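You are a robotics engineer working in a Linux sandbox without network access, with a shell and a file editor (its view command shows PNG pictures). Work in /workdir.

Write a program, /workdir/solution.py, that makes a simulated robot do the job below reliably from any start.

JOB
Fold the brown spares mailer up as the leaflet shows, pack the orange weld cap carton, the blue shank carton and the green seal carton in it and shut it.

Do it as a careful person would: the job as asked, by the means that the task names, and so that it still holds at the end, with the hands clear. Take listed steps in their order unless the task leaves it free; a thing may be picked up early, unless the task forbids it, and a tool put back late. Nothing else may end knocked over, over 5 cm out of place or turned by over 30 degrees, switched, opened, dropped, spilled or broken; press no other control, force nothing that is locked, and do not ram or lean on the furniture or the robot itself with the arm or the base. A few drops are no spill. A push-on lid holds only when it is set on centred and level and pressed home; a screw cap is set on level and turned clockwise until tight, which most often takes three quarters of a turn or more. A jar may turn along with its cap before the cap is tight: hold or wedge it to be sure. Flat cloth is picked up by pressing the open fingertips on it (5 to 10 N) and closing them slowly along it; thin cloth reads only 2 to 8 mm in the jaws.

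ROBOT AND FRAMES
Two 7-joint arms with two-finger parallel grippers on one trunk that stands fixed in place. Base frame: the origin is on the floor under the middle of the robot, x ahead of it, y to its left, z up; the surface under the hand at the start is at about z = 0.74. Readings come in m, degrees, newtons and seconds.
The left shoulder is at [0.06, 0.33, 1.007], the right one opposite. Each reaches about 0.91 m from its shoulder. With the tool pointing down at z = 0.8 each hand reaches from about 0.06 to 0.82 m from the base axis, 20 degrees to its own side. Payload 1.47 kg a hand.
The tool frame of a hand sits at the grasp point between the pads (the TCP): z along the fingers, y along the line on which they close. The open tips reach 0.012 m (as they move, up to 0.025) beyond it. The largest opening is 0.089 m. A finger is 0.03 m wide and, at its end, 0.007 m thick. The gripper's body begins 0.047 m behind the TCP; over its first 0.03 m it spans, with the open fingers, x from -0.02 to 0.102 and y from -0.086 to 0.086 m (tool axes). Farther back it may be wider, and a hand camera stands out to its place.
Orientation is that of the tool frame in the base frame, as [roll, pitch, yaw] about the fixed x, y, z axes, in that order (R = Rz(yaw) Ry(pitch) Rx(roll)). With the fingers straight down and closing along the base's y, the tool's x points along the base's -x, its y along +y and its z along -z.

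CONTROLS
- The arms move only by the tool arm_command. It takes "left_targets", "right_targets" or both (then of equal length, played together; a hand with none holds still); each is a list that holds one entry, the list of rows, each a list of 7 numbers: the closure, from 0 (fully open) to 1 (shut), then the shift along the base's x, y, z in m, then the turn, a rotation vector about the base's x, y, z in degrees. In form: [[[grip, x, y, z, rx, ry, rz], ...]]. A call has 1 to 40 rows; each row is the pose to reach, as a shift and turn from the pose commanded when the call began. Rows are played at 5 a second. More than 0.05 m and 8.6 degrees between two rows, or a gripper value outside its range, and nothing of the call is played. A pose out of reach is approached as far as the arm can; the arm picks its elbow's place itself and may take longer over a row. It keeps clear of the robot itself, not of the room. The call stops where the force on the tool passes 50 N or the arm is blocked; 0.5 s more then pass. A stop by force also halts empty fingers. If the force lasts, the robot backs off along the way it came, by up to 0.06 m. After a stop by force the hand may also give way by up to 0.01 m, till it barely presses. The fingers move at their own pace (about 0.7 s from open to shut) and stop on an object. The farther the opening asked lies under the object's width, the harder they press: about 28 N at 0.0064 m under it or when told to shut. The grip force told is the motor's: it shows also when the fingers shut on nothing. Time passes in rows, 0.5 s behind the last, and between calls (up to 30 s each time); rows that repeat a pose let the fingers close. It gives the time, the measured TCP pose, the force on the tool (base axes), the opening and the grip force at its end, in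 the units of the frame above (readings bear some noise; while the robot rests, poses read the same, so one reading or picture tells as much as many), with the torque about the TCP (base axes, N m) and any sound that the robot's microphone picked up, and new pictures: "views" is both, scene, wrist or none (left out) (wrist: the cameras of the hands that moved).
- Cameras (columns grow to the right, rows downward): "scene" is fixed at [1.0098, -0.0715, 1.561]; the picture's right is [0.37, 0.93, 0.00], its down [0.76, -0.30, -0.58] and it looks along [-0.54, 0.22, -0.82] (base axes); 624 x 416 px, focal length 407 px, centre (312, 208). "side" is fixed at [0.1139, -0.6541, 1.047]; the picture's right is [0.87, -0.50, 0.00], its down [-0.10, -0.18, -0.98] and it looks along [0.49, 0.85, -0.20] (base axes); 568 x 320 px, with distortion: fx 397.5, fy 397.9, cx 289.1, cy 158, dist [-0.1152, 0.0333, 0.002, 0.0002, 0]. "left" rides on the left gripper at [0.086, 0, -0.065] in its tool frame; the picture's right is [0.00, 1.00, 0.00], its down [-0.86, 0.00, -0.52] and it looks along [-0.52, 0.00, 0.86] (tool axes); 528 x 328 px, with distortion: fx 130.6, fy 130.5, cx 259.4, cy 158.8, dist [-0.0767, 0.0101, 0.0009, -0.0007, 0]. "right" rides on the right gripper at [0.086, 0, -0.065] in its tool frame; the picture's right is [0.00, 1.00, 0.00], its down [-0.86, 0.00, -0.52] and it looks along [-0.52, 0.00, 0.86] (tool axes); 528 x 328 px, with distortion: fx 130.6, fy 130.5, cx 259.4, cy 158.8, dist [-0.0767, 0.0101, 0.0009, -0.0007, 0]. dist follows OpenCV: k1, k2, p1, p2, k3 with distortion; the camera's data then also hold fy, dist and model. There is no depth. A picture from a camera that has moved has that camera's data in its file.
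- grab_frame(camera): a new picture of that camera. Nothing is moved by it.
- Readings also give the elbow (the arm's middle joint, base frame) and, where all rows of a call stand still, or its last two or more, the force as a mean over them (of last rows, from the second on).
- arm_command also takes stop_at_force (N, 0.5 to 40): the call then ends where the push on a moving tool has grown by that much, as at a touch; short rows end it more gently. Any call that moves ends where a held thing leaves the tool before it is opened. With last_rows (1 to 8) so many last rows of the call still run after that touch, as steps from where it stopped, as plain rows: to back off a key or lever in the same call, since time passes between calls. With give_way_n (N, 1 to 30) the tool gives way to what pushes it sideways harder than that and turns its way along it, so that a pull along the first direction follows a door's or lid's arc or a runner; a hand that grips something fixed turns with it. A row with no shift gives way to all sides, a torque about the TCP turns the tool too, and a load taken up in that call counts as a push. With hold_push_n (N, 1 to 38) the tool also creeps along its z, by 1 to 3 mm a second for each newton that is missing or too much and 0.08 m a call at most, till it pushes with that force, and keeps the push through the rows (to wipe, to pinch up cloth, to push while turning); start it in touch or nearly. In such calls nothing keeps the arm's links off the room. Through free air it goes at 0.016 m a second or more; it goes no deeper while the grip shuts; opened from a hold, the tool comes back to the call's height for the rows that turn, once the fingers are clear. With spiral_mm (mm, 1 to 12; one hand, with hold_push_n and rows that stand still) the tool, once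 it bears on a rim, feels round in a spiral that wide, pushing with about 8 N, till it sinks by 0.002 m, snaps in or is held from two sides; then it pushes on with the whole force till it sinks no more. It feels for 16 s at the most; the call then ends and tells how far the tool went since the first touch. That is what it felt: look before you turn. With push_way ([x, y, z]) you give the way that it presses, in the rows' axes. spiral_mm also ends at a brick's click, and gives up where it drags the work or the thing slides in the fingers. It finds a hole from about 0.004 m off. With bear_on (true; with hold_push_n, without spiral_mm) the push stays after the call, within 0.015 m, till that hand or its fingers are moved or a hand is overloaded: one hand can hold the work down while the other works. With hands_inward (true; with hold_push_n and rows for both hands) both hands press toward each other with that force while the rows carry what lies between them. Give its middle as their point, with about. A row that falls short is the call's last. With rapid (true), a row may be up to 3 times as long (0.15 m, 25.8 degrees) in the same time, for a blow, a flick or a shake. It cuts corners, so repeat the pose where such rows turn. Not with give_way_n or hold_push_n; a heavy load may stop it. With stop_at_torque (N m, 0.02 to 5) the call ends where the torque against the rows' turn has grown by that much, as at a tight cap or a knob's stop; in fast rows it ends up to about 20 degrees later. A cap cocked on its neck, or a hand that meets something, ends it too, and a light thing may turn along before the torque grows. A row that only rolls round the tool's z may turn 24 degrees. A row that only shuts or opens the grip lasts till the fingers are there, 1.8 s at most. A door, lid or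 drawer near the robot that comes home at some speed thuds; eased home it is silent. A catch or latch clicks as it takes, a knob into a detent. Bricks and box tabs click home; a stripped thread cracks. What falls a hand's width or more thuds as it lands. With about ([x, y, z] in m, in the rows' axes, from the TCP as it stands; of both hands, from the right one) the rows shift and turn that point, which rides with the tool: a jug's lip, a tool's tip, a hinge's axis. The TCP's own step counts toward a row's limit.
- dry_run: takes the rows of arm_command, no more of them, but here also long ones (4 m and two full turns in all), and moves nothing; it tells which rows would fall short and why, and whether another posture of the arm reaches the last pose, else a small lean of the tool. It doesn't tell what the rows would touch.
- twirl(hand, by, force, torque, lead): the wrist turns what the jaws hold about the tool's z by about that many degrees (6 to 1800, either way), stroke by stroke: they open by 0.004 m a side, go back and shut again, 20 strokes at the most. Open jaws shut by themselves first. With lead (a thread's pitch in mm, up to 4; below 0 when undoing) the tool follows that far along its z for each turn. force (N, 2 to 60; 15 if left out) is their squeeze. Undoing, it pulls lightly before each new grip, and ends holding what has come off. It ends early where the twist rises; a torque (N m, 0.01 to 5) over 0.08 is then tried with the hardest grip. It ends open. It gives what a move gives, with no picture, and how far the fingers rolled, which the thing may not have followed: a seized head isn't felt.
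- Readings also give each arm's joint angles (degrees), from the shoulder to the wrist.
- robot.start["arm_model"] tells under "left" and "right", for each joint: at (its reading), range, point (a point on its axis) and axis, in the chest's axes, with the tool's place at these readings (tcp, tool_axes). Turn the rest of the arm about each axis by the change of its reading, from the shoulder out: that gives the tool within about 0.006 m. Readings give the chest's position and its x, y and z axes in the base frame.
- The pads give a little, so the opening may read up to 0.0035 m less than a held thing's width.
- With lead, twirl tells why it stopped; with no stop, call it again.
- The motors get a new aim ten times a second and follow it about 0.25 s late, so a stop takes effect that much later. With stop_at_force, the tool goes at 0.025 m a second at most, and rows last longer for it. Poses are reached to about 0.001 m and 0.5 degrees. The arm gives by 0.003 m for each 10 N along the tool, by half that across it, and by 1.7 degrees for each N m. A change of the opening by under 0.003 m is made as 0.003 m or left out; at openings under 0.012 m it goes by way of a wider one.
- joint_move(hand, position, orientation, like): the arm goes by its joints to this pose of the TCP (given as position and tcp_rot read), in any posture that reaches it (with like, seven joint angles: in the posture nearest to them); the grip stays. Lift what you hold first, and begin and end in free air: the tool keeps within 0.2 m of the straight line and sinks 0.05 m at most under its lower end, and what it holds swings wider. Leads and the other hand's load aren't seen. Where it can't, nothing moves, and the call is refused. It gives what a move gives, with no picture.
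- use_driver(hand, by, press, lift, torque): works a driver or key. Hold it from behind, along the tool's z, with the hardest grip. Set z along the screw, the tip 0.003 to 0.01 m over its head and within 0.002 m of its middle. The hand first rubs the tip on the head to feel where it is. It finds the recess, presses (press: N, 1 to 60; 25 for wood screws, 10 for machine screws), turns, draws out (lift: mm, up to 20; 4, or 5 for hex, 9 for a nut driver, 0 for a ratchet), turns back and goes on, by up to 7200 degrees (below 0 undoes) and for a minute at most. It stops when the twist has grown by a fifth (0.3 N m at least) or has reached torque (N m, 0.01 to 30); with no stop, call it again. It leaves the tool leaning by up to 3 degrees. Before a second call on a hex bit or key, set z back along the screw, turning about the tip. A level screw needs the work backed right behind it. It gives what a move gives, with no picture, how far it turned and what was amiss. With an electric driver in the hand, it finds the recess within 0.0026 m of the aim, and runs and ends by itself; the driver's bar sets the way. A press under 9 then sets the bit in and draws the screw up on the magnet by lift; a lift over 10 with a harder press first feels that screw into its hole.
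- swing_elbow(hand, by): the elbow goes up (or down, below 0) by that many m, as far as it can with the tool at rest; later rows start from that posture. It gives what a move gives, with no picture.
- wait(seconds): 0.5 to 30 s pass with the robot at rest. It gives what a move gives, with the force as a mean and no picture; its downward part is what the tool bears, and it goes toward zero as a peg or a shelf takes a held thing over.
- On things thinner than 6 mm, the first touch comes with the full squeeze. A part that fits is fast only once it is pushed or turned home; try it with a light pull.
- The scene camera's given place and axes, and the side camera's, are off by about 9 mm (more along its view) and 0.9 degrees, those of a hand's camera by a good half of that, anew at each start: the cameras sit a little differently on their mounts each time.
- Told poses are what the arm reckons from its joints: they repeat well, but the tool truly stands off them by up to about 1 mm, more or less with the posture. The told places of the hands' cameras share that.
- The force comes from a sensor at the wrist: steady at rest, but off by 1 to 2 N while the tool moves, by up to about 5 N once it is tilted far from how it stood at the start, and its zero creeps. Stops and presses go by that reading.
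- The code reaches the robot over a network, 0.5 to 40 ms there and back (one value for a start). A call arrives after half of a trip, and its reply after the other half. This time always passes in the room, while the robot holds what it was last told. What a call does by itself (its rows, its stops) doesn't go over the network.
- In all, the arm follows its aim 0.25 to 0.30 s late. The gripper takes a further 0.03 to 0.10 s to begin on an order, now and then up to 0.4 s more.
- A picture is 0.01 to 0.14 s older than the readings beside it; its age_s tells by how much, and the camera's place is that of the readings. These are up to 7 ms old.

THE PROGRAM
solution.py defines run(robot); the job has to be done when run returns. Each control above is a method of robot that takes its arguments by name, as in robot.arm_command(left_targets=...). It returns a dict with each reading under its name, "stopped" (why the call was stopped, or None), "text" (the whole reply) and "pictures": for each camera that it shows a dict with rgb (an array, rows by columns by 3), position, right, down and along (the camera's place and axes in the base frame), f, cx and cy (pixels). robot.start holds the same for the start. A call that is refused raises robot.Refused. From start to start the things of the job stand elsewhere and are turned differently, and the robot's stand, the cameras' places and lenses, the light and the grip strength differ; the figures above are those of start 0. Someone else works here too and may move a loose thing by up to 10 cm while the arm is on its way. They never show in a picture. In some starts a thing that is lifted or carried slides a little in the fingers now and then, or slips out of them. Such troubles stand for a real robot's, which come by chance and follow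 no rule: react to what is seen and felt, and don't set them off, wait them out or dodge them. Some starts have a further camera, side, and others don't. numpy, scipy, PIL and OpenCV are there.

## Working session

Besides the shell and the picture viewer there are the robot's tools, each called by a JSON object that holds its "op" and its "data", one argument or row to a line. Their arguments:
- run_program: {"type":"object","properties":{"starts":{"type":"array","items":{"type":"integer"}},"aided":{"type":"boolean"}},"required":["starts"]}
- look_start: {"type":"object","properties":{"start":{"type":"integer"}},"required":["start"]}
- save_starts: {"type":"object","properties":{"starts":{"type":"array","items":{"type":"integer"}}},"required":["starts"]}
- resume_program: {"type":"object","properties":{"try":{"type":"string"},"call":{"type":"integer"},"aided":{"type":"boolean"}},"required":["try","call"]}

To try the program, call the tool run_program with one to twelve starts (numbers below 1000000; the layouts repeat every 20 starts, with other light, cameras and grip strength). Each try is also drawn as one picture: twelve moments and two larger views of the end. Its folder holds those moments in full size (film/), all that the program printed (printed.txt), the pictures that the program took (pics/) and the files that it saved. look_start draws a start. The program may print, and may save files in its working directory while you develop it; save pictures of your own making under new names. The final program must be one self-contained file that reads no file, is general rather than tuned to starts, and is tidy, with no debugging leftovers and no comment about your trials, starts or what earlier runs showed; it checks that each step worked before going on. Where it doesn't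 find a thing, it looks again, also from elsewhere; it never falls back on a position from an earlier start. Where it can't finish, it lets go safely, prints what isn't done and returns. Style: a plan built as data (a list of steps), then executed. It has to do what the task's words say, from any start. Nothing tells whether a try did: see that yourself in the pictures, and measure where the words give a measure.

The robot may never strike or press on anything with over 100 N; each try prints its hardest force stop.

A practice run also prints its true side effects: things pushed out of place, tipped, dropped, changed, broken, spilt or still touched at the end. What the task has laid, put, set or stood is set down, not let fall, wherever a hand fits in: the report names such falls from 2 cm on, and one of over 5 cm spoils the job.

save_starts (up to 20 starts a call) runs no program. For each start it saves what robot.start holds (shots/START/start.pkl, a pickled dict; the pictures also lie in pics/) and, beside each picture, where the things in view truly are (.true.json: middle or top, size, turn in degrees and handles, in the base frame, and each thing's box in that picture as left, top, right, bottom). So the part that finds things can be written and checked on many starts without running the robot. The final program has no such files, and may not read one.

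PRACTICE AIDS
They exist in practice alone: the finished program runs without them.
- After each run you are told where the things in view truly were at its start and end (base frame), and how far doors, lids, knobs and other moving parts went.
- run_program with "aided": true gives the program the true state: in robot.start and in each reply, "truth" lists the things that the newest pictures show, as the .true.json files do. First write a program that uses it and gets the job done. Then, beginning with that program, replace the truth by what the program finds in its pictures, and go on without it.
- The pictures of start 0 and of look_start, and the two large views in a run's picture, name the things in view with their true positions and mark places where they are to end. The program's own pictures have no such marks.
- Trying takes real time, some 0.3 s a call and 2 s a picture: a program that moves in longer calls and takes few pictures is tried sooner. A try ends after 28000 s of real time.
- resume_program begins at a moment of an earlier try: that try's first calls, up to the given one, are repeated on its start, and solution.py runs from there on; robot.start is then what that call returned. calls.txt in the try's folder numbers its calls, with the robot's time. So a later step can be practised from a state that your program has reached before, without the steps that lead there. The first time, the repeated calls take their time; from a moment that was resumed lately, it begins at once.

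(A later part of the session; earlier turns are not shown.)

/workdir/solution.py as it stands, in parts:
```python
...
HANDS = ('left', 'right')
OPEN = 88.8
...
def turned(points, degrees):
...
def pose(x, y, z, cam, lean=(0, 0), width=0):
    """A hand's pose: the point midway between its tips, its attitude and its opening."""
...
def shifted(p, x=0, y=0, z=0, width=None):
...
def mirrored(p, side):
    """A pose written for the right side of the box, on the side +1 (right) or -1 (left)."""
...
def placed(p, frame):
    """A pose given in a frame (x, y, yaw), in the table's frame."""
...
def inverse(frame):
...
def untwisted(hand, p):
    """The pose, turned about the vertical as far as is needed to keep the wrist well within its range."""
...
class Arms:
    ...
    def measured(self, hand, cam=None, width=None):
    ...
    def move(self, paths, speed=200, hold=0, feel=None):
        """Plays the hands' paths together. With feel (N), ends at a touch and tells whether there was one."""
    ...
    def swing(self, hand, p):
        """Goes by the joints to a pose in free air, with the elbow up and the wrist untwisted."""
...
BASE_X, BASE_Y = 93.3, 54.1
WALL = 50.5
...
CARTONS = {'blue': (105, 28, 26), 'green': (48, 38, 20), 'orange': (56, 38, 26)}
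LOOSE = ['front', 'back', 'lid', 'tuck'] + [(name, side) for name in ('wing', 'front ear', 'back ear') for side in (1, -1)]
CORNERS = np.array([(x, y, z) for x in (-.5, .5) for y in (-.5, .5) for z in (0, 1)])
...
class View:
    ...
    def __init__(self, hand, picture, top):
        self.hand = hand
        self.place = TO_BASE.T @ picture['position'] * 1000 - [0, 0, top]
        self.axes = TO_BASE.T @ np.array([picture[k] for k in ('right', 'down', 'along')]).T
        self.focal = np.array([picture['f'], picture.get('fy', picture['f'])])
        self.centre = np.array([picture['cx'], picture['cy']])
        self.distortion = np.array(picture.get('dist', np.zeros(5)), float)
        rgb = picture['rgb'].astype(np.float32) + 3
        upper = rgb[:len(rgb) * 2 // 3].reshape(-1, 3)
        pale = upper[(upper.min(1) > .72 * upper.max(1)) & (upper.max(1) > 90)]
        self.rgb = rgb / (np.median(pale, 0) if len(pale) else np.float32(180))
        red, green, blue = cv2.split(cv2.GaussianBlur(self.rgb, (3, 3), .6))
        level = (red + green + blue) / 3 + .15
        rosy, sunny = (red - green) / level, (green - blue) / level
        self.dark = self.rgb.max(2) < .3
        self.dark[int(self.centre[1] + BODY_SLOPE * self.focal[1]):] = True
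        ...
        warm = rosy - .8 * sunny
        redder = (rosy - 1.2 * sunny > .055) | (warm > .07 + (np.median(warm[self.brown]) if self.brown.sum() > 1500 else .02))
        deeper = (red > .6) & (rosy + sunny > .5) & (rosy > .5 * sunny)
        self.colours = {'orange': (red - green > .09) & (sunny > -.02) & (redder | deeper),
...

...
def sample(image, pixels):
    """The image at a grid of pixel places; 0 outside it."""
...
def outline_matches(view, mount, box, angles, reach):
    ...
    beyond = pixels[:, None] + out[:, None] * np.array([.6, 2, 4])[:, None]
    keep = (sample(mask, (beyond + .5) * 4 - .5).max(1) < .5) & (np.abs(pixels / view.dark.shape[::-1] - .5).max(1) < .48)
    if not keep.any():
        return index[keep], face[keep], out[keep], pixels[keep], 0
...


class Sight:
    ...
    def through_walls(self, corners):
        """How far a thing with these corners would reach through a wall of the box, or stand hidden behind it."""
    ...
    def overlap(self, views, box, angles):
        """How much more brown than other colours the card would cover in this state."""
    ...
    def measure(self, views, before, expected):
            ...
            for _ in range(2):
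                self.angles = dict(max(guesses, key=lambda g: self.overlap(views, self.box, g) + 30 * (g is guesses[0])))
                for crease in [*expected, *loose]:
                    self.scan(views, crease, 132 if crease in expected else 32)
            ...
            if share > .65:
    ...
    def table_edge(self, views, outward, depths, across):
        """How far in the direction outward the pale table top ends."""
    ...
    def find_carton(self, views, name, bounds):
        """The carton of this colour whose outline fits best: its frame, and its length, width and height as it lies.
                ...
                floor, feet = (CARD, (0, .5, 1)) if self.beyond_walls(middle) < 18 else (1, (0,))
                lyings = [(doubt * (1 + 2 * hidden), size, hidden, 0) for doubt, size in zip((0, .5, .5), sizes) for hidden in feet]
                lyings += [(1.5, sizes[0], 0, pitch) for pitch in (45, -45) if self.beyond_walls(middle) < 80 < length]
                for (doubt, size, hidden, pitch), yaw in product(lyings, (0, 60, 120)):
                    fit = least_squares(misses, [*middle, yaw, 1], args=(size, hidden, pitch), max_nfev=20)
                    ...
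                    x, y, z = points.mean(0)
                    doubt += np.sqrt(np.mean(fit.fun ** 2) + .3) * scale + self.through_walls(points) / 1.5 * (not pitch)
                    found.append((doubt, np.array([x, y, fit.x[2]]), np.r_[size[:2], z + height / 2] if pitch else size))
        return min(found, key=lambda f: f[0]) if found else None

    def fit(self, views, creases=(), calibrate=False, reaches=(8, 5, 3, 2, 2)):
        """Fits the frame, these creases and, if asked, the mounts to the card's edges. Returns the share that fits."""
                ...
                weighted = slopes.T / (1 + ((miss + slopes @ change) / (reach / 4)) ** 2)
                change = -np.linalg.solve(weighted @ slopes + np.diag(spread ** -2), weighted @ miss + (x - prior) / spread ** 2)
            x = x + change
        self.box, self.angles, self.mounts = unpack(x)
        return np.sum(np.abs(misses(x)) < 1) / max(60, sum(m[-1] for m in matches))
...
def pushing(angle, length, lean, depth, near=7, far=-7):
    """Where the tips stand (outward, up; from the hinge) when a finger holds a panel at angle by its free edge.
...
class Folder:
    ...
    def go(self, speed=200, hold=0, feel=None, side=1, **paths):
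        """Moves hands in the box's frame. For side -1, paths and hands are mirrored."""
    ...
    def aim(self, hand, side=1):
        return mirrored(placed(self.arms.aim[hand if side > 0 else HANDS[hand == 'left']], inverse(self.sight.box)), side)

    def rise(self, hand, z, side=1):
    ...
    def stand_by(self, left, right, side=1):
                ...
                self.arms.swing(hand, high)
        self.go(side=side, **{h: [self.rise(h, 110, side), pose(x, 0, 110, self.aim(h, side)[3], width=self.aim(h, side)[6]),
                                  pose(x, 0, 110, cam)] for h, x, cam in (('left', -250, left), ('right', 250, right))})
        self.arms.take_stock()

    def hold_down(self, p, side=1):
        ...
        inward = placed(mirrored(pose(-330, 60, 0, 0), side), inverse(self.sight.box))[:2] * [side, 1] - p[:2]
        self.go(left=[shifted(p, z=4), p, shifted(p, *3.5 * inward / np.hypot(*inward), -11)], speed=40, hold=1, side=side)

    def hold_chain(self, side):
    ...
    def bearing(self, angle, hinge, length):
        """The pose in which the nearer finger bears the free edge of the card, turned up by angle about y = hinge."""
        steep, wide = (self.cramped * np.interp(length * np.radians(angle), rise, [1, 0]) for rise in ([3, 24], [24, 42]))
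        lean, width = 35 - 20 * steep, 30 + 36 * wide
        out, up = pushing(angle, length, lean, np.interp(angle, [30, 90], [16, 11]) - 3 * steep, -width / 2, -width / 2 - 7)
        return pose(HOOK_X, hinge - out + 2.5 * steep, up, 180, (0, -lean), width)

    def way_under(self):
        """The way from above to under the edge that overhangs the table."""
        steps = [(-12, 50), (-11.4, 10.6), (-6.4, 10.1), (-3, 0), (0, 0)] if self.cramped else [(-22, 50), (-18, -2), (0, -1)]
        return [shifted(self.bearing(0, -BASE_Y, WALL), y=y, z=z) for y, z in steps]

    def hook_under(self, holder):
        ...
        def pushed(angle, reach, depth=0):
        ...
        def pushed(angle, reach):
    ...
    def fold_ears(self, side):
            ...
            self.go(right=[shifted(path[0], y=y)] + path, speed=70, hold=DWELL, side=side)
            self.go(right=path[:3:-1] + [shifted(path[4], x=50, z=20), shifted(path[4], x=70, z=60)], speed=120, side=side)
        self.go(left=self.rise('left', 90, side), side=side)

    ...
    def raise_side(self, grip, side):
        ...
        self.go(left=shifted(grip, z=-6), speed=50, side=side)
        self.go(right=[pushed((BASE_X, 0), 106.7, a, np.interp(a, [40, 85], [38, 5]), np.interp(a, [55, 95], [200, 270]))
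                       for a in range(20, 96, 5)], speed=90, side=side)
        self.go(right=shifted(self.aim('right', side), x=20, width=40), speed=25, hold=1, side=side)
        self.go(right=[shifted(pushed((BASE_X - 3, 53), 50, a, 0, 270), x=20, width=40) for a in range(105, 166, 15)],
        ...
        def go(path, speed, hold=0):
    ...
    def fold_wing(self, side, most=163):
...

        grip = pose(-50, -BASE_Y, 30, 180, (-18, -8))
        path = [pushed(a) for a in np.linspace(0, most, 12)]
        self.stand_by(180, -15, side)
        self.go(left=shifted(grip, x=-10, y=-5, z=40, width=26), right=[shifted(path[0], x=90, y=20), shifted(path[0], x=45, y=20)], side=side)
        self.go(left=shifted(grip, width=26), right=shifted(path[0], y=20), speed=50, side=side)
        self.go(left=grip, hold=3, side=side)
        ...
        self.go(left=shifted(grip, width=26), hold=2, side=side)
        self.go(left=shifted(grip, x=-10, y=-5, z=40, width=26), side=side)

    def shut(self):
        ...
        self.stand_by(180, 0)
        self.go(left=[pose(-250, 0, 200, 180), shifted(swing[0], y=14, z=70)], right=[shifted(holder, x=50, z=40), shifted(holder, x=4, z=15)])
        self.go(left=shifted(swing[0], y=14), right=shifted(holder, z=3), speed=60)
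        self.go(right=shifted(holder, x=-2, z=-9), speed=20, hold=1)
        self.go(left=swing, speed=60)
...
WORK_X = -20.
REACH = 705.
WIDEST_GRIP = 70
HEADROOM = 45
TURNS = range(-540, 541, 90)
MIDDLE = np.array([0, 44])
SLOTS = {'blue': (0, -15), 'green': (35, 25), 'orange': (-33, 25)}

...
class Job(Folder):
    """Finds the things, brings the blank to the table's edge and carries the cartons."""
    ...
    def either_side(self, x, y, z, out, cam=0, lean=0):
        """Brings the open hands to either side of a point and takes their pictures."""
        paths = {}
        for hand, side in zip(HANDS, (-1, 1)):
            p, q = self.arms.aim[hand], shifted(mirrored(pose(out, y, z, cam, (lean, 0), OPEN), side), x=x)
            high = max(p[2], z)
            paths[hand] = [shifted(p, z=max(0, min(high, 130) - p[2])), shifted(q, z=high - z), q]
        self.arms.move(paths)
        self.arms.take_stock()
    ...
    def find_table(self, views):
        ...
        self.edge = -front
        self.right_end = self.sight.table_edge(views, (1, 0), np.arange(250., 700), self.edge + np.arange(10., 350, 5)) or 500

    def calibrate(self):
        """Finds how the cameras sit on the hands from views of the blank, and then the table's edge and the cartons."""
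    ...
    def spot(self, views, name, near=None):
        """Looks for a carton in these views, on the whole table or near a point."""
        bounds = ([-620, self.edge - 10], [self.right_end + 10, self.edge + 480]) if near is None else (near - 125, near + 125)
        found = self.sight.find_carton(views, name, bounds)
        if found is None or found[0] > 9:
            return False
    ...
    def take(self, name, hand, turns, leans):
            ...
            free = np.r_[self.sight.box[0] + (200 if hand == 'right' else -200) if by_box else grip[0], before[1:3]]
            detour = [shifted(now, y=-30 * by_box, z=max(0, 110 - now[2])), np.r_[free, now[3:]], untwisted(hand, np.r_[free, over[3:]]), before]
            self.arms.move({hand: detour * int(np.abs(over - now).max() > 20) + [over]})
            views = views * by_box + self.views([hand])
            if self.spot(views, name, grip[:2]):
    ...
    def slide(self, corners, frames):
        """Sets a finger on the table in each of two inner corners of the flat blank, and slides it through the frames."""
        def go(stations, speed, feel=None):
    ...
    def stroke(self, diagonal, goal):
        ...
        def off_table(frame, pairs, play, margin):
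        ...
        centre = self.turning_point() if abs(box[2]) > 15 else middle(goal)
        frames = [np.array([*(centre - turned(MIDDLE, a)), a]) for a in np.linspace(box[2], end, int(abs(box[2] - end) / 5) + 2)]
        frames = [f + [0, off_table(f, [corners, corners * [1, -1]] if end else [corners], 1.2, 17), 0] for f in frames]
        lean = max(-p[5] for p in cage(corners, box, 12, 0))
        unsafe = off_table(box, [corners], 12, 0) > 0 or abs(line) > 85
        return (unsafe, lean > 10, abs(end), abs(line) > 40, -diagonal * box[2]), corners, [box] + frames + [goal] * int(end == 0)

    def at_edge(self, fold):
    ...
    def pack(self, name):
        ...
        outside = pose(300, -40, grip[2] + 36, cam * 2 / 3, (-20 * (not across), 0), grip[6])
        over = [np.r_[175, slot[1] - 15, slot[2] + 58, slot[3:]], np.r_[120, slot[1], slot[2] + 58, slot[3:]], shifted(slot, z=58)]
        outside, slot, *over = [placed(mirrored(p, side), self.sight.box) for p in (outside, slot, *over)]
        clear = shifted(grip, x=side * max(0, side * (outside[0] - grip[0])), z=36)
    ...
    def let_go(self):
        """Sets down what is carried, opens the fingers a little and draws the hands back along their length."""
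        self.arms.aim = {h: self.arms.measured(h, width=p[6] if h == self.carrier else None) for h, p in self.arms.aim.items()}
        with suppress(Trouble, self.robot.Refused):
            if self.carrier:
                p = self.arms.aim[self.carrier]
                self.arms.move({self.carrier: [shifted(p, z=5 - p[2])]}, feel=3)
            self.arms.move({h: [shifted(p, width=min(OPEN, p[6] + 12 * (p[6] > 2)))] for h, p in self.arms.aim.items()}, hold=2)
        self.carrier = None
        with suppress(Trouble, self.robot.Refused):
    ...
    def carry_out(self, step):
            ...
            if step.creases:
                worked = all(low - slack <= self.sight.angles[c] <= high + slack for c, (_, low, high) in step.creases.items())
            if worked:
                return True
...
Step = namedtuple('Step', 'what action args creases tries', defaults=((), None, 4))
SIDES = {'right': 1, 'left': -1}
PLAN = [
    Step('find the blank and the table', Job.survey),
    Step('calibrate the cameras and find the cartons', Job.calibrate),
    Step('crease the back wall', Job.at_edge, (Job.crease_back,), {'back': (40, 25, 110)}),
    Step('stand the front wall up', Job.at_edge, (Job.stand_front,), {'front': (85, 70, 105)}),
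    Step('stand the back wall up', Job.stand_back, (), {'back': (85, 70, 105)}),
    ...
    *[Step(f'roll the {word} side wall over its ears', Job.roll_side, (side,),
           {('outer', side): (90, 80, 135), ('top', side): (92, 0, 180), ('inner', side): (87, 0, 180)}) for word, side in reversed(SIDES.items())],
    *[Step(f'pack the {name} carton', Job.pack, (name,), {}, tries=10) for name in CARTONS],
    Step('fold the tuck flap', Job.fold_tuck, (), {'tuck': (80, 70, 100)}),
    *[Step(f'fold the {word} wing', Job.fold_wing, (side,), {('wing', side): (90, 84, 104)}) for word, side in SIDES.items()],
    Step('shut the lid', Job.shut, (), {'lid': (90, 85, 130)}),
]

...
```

```bash
cd /workdir && cat > /tmp/ed.py <<'EOF'
def rep(f, *pairs):
    p=f'/workdir/src/{f}.py'; s=open(p).read()
    for a,b in pairs:
        assert s.count(a)==1,(f,a,s.count(a))
        s=s.replace(a,b)
    open(p,'w').write(s)
rep('sight',
("""LOOSE = ['front', 'back', 'lid', 'tuck'] + [(name, side) for name in ('wing', 'front ear', 'back ear') for side in (1, -1)]""",
 """LOOSE = ['front', 'back', 'lid', 'tuck', *product(('wing', 'front ear', 'back ear'), (1, -1))]"""),
("""        redder = (rosy - 1.2 * sunny > .055) | (warm > .07 + (np.median(warm[self.brown]) if self.brown.sum() > 1500 else .02))
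""","""        card_warmth = np.median(warm[self.brown]) if self.brown.sum() > 1500 else .02
        redder = (rosy - 1.2 * sunny > .055) | (warm > card_warmth + .07)
"""),
("""    keep = (sample(mask, (beyond + .5) * 4 - .5).max(1) < .5) & (np.abs(pixels / view.dark.shape[::-1] - .5).max(1) < .48)
""","""    in_picture = np.abs(pixels / view.dark.shape[::-1] - .5).max(1) < .48
    keep = in_picture & (sample(mask, (beyond + .5) * 4 - .5).max(1) < .5)
"""),
("""                self.angles = dict(max(guesses, key=lambda g: self.overlap(views, self.box, g) + 30 * (g is guesses[0])))
""","""                scores = [self.overlap(views, self.box, g) + 30 * (g is guesses[0]) for g in guesses]
                self.angles = dict(guesses[np.argmax(scores)])
"""),
("""                lyings = [(doubt * (1 + 2 * hidden), size, hidden, 0) for doubt, size in zip((0, .5, .5), sizes) for hidden in feet]
""","""                lyings = [(doubt * (1 + 2 * hidden), size, hidden, 0)
                          for doubt, size in zip((0, .5, .5), sizes) for hidden in feet]
"""),
("""                    doubt += np.sqrt(np.mean(fit.fun ** 2) + .3) * scale + self.through_walls(points) / 1.5 * (not pitch)
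                    found.append((doubt, np.array([x, y, fit.x[2]]), np.r_[size[:2], z + height / 2] if pitch else size))
""","""                    doubt += np.sqrt(np.mean(fit.fun ** 2) + .3) * scale
                    doubt += 0 if pitch else self.through_walls(points) / 1.5
                    extent = np.r_[size[:2], z + height / 2] if pitch else size
                    found.append((doubt, np.array([x, y, fit.x[2]]), extent))
"""),
("""                change = -np.linalg.solve(weighted @ slopes + np.diag(spread ** -2), weighted @ miss + (x - prior) / spread ** 2)
""","""                change = -np.linalg.solve(weighted @ slopes + np.diag(spread ** -2),
                                          weighted @ miss + (x - prior) / spread ** 2)
"""))
rep('fold',
("""        return mirrored(placed(self.arms.aim[hand if side > 0 else HANDS[hand == 'left']], inverse(self.sight.box)), side)
""","""        p = self.arms.aim[hand if side > 0 else HANDS[hand == 'left']]
        return mirrored(placed(p, inverse(self.sight.box)), side)
"""),
("""        self.go(side=side, **{h: [self.rise(h, 110, side), pose(x, 0, 110, self.aim(h, side)[3], width=self.aim(h, side)[6]),
                                  pose(x, 0, 110, cam)] for h, x, cam in (('left', -250, left), ('right', 250, right))})
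""","""        paths = {}
        for hand, x, cam in zip(HANDS[::side], (-250, 250), (left, right)):
            p, end = self.arms.aim[hand], placed(mirrored(pose(x, 0, 110, cam), side), self.sight.box)
            paths[hand] = [shifted(p, z=max(0, 110 - p[2])), untwisted(hand, pose(*end[:3], p[3], width=p[6])), end]
        self.arms.move(paths)
"""),
("""        self.go(left=[shifted(p, z=4), p, shifted(p, *3.5 * inward / np.hypot(*inward), -11)], speed=40, hold=1, side=side)
""","""        pressing = shifted(p, *3.5 * inward / np.hypot(*inward), -11)
        self.go(left=[shifted(p, z=4), p, pressing], speed=40, hold=1, side=side)
"""),
("""        steep, wide = (self.cramped * np.interp(length * np.radians(angle), rise, [1, 0]) for rise in ([3, 24], [24, 42]))
        lean, width = 35 - 20 * steep, 30 + 36 * wide
        out, up = pushing(angle, length, lean, np.interp(angle, [30, 90], [16, 11]) - 3 * steep, -width / 2, -width / 2 - 7)
""","""        risen = length * np.radians(angle)
        steep, wide = (self.cramped * np.interp(risen, span, [1, 0]) for span in ([3, 24], [24, 42]))
        lean, width, depth = 35 - 20 * steep, 30 + 36 * wide, np.interp(angle, [30, 90], [16, 11]) - 3 * steep
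        out, up = pushing(angle, length, lean, depth, -width / 2, -width / 2 - 7)
"""),
("""        steps = [(-12, 50), (-11.4, 10.6), (-6.4, 10.1), (-3, 0), (0, 0)] if self.cramped else [(-22, 50), (-18, -2), (0, -1)]
        return [shifted(self.bearing(0, -BASE_Y, WALL), y=y, z=z) for y, z in steps]
""","""        narrow, roomy = [(-12, 50), (-11.4, 10.6), (-6.4, 10.1), (-3, 0), (0, 0)], [(-22, 50), (-18, -2), (0, -1)]
        return [shifted(self.bearing(0, -BASE_Y, WALL), y=y, z=z) for y, z in (narrow if self.cramped else roomy)]
"""),
("""            self.go(right=path[:3:-1] + [shifted(path[4], x=50, z=20), shifted(path[4], x=70, z=60)], speed=120, side=side)
""","""            away = [shifted(path[4], x=50, z=20), shifted(path[4], x=70, z=60)]
            self.go(right=path[:3:-1] + away, speed=120, side=side)
"""),
("""        self.go(right=[pushed((BASE_X, 0), 106.7, a, np.interp(a, [40, 85], [38, 5]), np.interp(a, [55, 95], [200, 270]))
                       for a in range(20, 96, 5)], speed=90, side=side)
""","""        up = [pushed((BASE_X, 0), 106.7, a, np.interp(a, [40, 85], [38, 5]), np.interp(a, [55, 95], [200, 270]))
              for a in range(20, 96, 5)]
        self.go(right=up, speed=90, side=side)
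"""),
("""        self.go(left=shifted(grip, x=-10, y=-5, z=40, width=26), right=[shifted(path[0], x=90, y=20), shifted(path[0], x=45, y=20)], side=side)
""","""        self.go(left=above, right=[shifted(path[0], x=90, y=20), shifted(path[0], x=45, y=20)], side=side)
"""),
("""        grip = pose(-50, -BASE_Y, 30, 180, (-18, -8))
""","""        grip = pose(-50, -BASE_Y, 30, 180, (-18, -8))
        above = shifted(grip, x=-10, y=-5, z=40, width=26)
"""),
("""        self.go(left=shifted(grip, x=-10, y=-5, z=40, width=26), side=side)
""","""        self.go(left=above, side=side)
"""),
("""        self.go(left=[pose(-250, 0, 200, 180), shifted(swing[0], y=14, z=70)], right=[shifted(holder, x=50, z=40), shifted(holder, x=4, z=15)])
""","""        self.go(left=[pose(-250, 0, 200, 180), shifted(swing[0], y=14, z=70)],
                right=[shifted(holder, x=50, z=40), shifted(holder, x=4, z=15)])
"""))
rep('job',
("""REACH = 705.
""","""REACH = 705.
SIDE_REACH = 500.
"""),
("""SLOTS = {'blue': (0, -15), 'green': (35, 25), 'orange': (-33, 25)}""","""SLOTS = {'orange': (-33, 25), 'blue': (16, -15), 'green': (35, 25)}"""),
("""        self.right_end = self.sight.table_edge(views, (1, 0), np.arange(250., 700), self.edge + np.arange(10., 350, 5)) or 500
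""","""        end = self.sight.table_edge(views, (1, 0), np.arange(250., 700), self.edge + np.arange(10., 350, 5))
        self.right_end = min(end or SIDE_REACH, SIDE_REACH)
"""),
("""        bounds = ([-620, self.edge - 10], [self.right_end + 10, self.edge + 480]) if near is None else (near - 125, near + 125)
        found = self.sight.find_carton(views, name, bounds)
""","""        table = [-620, self.edge - 10], [self.right_end + 10, self.edge + 480]
        found = self.sight.find_carton(views, name, table if near is None else (near - 125, near + 125))
"""),
("""            detour = [shifted(now, y=-30 * by_box, z=max(0, 110 - now[2])), np.r_[free, now[3:]], untwisted(hand, np.r_[free, over[3:]]), before]
""","""            detour = [shifted(now, y=-30 * by_box, z=max(0, 110 - now[2])), np.r_[free, now[3:]],
                      untwisted(hand, np.r_[free, over[3:]]), before]
"""),
('''"""Sets a finger on the table in each of two inner corners of the flat blank, and slides it through the frames."""''',
 '''"""Sets a finger on the table in each of two inner corners of the blank, and slides it through the frames."""'''),
("""        frames = [np.array([*(centre - turned(MIDDLE, a)), a]) for a in np.linspace(box[2], end, int(abs(box[2] - end) / 5) + 2)]
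        frames = [f + [0, off_table(f, [corners, corners * [1, -1]] if end else [corners], 1.2, 17), 0] for f in frames]
""","""        yaws = np.linspace(box[2], end, int(abs(box[2] - end) / 5) + 2)
        frames = [np.array([*(centre - turned(MIDDLE, yaw)), yaw]) for yaw in yaws]
        frames = [f + [0, off_table(f, [corners, corners * [1, -1]] if end else [corners], 1.2, 17), 0] for f in frames]
"""),
("""        return (unsafe, lean > 10, abs(end), abs(line) > 40, -diagonal * box[2]), corners, [box] + frames + [goal] * int(end == 0)
""","""        drawbacks = unsafe, lean > 10, abs(end), abs(line) > 40, -diagonal * box[2]
        return drawbacks, corners, [box] + frames + [goal] * int(end == 0)
"""),
("""        over = [np.r_[175, slot[1] - 15, slot[2] + 58, slot[3:]], np.r_[120, slot[1], slot[2] + 58, slot[3:]], shifted(slot, z=58)]
""","""        over = [np.r_[x, slot[1] + y, slot[2] + 58, slot[3:]] for x, y in ((175, -15), (120, 0), (slot[0], 0))]
"""),
("""        self.arms.aim = {h: self.arms.measured(h, width=p[6] if h == self.carrier else None) for h, p in self.arms.aim.items()}
""","""        self.arms.aim = {h: self.arms.measured(h, width=p[6] if h == self.carrier else None)
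                         for h, p in self.arms.aim.items()}
"""),
("""            self.arms.move({h: [shifted(p, width=min(OPEN, p[6] + 12 * (p[6] > 2)))] for h, p in self.arms.aim.items()}, hold=2)
""","""            eased = {h: [shifted(p, width=min(OPEN, p[6] + 12 * (p[6] > 2)))] for h, p in self.arms.aim.items()}
            self.arms.move(eased, hold=2)
"""),
("""                worked = all(low - slack <= self.sight.angles[c] <= high + slack for c, (_, low, high) in step.creases.items())
""","""                worked = all(low - slack <= self.sight.angles[crease] <= high + slack
                             for crease, (_, low, high) in step.creases.items())
"""),
("""           {('outer', side): (90, 80, 135), ('top', side): (92, 0, 180), ('inner', side): (87, 0, 180)}) for word, side in reversed(SIDES.items())],
    *[Step(f'pack the {name} carton', Job.pack, (name,), {}, tries=10) for name in CARTONS],
""","""           {('outer', side): (90, 80, 135), ('top', side): (92, 0, 180), ('inner', side): (87, 0, 180)})
      for word, side in reversed(SIDES.items())],
    *[Step(f'pack the {name} carton', Job.pack, (name,), {}, tries=10) for name in SLOTS],
"""),
("""    *[Step(f'fold the {word} wing', Job.fold_wing, (side,), {('wing', side): (90, 84, 104)}) for word, side in SIDES.items()],
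""","""    *[Step(f'fold the {word} wing', Job.fold_wing, (side,), {('wing', side): (90, 84, 104)})
      for word, side in SIDES.items()],
"""))
EOF
python3 /tmp/ed.py && cat > src/head.txt <<'EOF'
"""Folds the spares mailer as its leaflet shows, packs the three cartons in it and shuts it.

PLAN, at the end of the file, lists the steps. With each go the creases that it has to leave folded,
as their expected, least and greatest angles. The hands' cameras find the things and check each step
against a model of the blank.
"""
import re
from collections import namedtuple
from contextlib import suppress
from itertools import product

import cv2
import numpy as np
from scipy.optimize import least_squares
from scipy.spatial.transform import Rotation

EOF
./B && python3 -m pyflakes solution.py 2>&1 | head; python3 -m pycodestyle --max-line-length=120 solution.py 2>&1 | head; sed -n 10,24p solution.py; grep -n "^CARD = \|^MOUNT_SPREAD\|^DWELL\|^WORK_X" -B3 solution.py; cd src && python3 fake.py place 2>&1 | cut -c1-200 | tail -22
```

```text
1332 lines, longest 120
python3.13: No module named pyflakes
python3.13: No module named pycodestyle
from itertools import product

import cv2
import numpy as np
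from scipy.optimize import least_squares
from scipy.spatial.transform import Rotation

HANDS = ('left', 'right')
OPEN = 88.8
TABLE_TOP = 740.
SHOULDER = np.array([330, 60])
TO_BASE = np.array([[0., 1, 0], [-1, 0, 0], [0, 0, 1]])


class Trouble(Exception):
194-        self.aim[hand] = shifted(p, width=self.aim[hand][6])
195-
196-
197:CARD = 2.5
--
243-    return places
244-
245-
246:MOUNT_SPREAD = np.array([4, 4, 6, .5, .5, .5])
--
521-        return np.sum(np.abs(misses(x)) < 1) / max(60, sum(m[-1] for m in matches))
522-
523-
524:DWELL = 30
--
858-        self.go(right=[shifted(holder, z=5), shifted(holder, x=50, z=60)], speed=60)
859-
860-
861:WORK_X = -20.
Traceback (most recent call last):
  File "/workdir/src/fake.py", line 69, in <module>
    for n in range(20): place(n)
                        ~~~~~^^^
  File "/workdir/src/fake.py", line 66, in place
    for k in CARTONS: j.pack(k)
                      ~~~~~~^^^
  File "/workdir/src/job.py", line 406, in pack
    raise Trouble(f'the {name} carton is not in the box')
motion.Trouble: the blue carton is not in the box
```

```bash
cd /workdir/src && sed -i "s/    for k in CARTONS: j.pack(k)/    j.sight.angles={'back':90,'front':90}\n    for k in job.SLOTS: j.pack(k)/" fake.py && python3 fake.py place 2>&1 | awk '{print $1,$2,$3, ($0 ~ /BAD/ ? $0 : "")}' | cut -c1-260 | tr '\n' ';'; echo; python3 fake.py none | cut -c1-250; timeout 500 python3 t2.py 1 25 | cut -c1-200 | head -14
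```

```text
0 381 True ;1 367 True ;2 382 True ;3 473 True ;4 420 True ;5 496 True ;6 469 True ;7 429 True ;8 421 True ;9 390 True ;10 439 True ;11 468 True ;12 381 True ;13 381 True ;14 478 True ;15 444 True ;16 483 True ;17 420 True ;18 383 True ;19 379 True ;
green in [-53   8 -22] 2 ([-53, 8, 19, -22, 11, -24, 50], 'knuckle/front:-1') 
blue in [-10   6   2] 2 ([-10, 6, 17, 182, -19, -18, 40], 'knuckle/front:-1') [('left', 3, 6, [17, -53, 0, 181, 22, 29, 97], [325.0, 227.0, 881.0])]
blue in [-26 -13 -29] 3 ([-18, -17, 37, -29, 17, -9, 40], 'tip/front:-1') 
blue in [-15 -18  10] 3 ([-5, -21, 37, 10, 21, -5, 40], 'tip/front:-1') 
green in [40  7 11] 2 ([40, 7, 19, 191, -15, -21, 50], 'knuckle/front:-1 cam/front:1 knuckle/lid:-1') 
blue in [17  0  7] 2 ([17, 0, 17, 187, -17, -20, 40], 'knuckle/front:-1') 
blue in [-8  9  9] 2 ([-8, 9, 17, 189, -16, -21, 40], 'knuckle/front:-1 knuckle/lid:0') [('left', 3, 14, [34, -4, 0, 157, -44, 0, -178], [375.0, 52.0, 837.0])]
green in [ 46  -9 -14] 1 ([46, -9, 15, 255, -13, -17, 60], 'tip/inner+:-1') 
orange in [-39 -23   0] 2 ([-39, -23, 30, -89, 0, 0, 68], 'tip/top-:0 tip/inner-:0') 
blue in [-18 -12  -5] 3 ([-18, -17, 47, -5, 0, -8, 40], 'tip/front:1') 
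blue in [-15   0 -23] 2 ([-15, 0, 13, -23, 14, -16, 40], 'knuckle/front:-1') 
blue in [ 3 24  4] 3 ([-12, 7, 64, 184, -18, -19, 40], 'knuckle/lid:-1') Traceback (most recent call last):
  File "/workdir/src/fake.py", line 82, in <module>
    j.sight.angles['lid']=0; f.reset(); sp.action(j,*sp.args); j.look()
                                        ~~~~~~~~~^^^^^^^^^^^^
  File "/workdir/src/job.py", line 406, in pack
    raise Trouble(f'the {name} carton is not in the box')
motion.Trouble: the orange carton is not in the box
```

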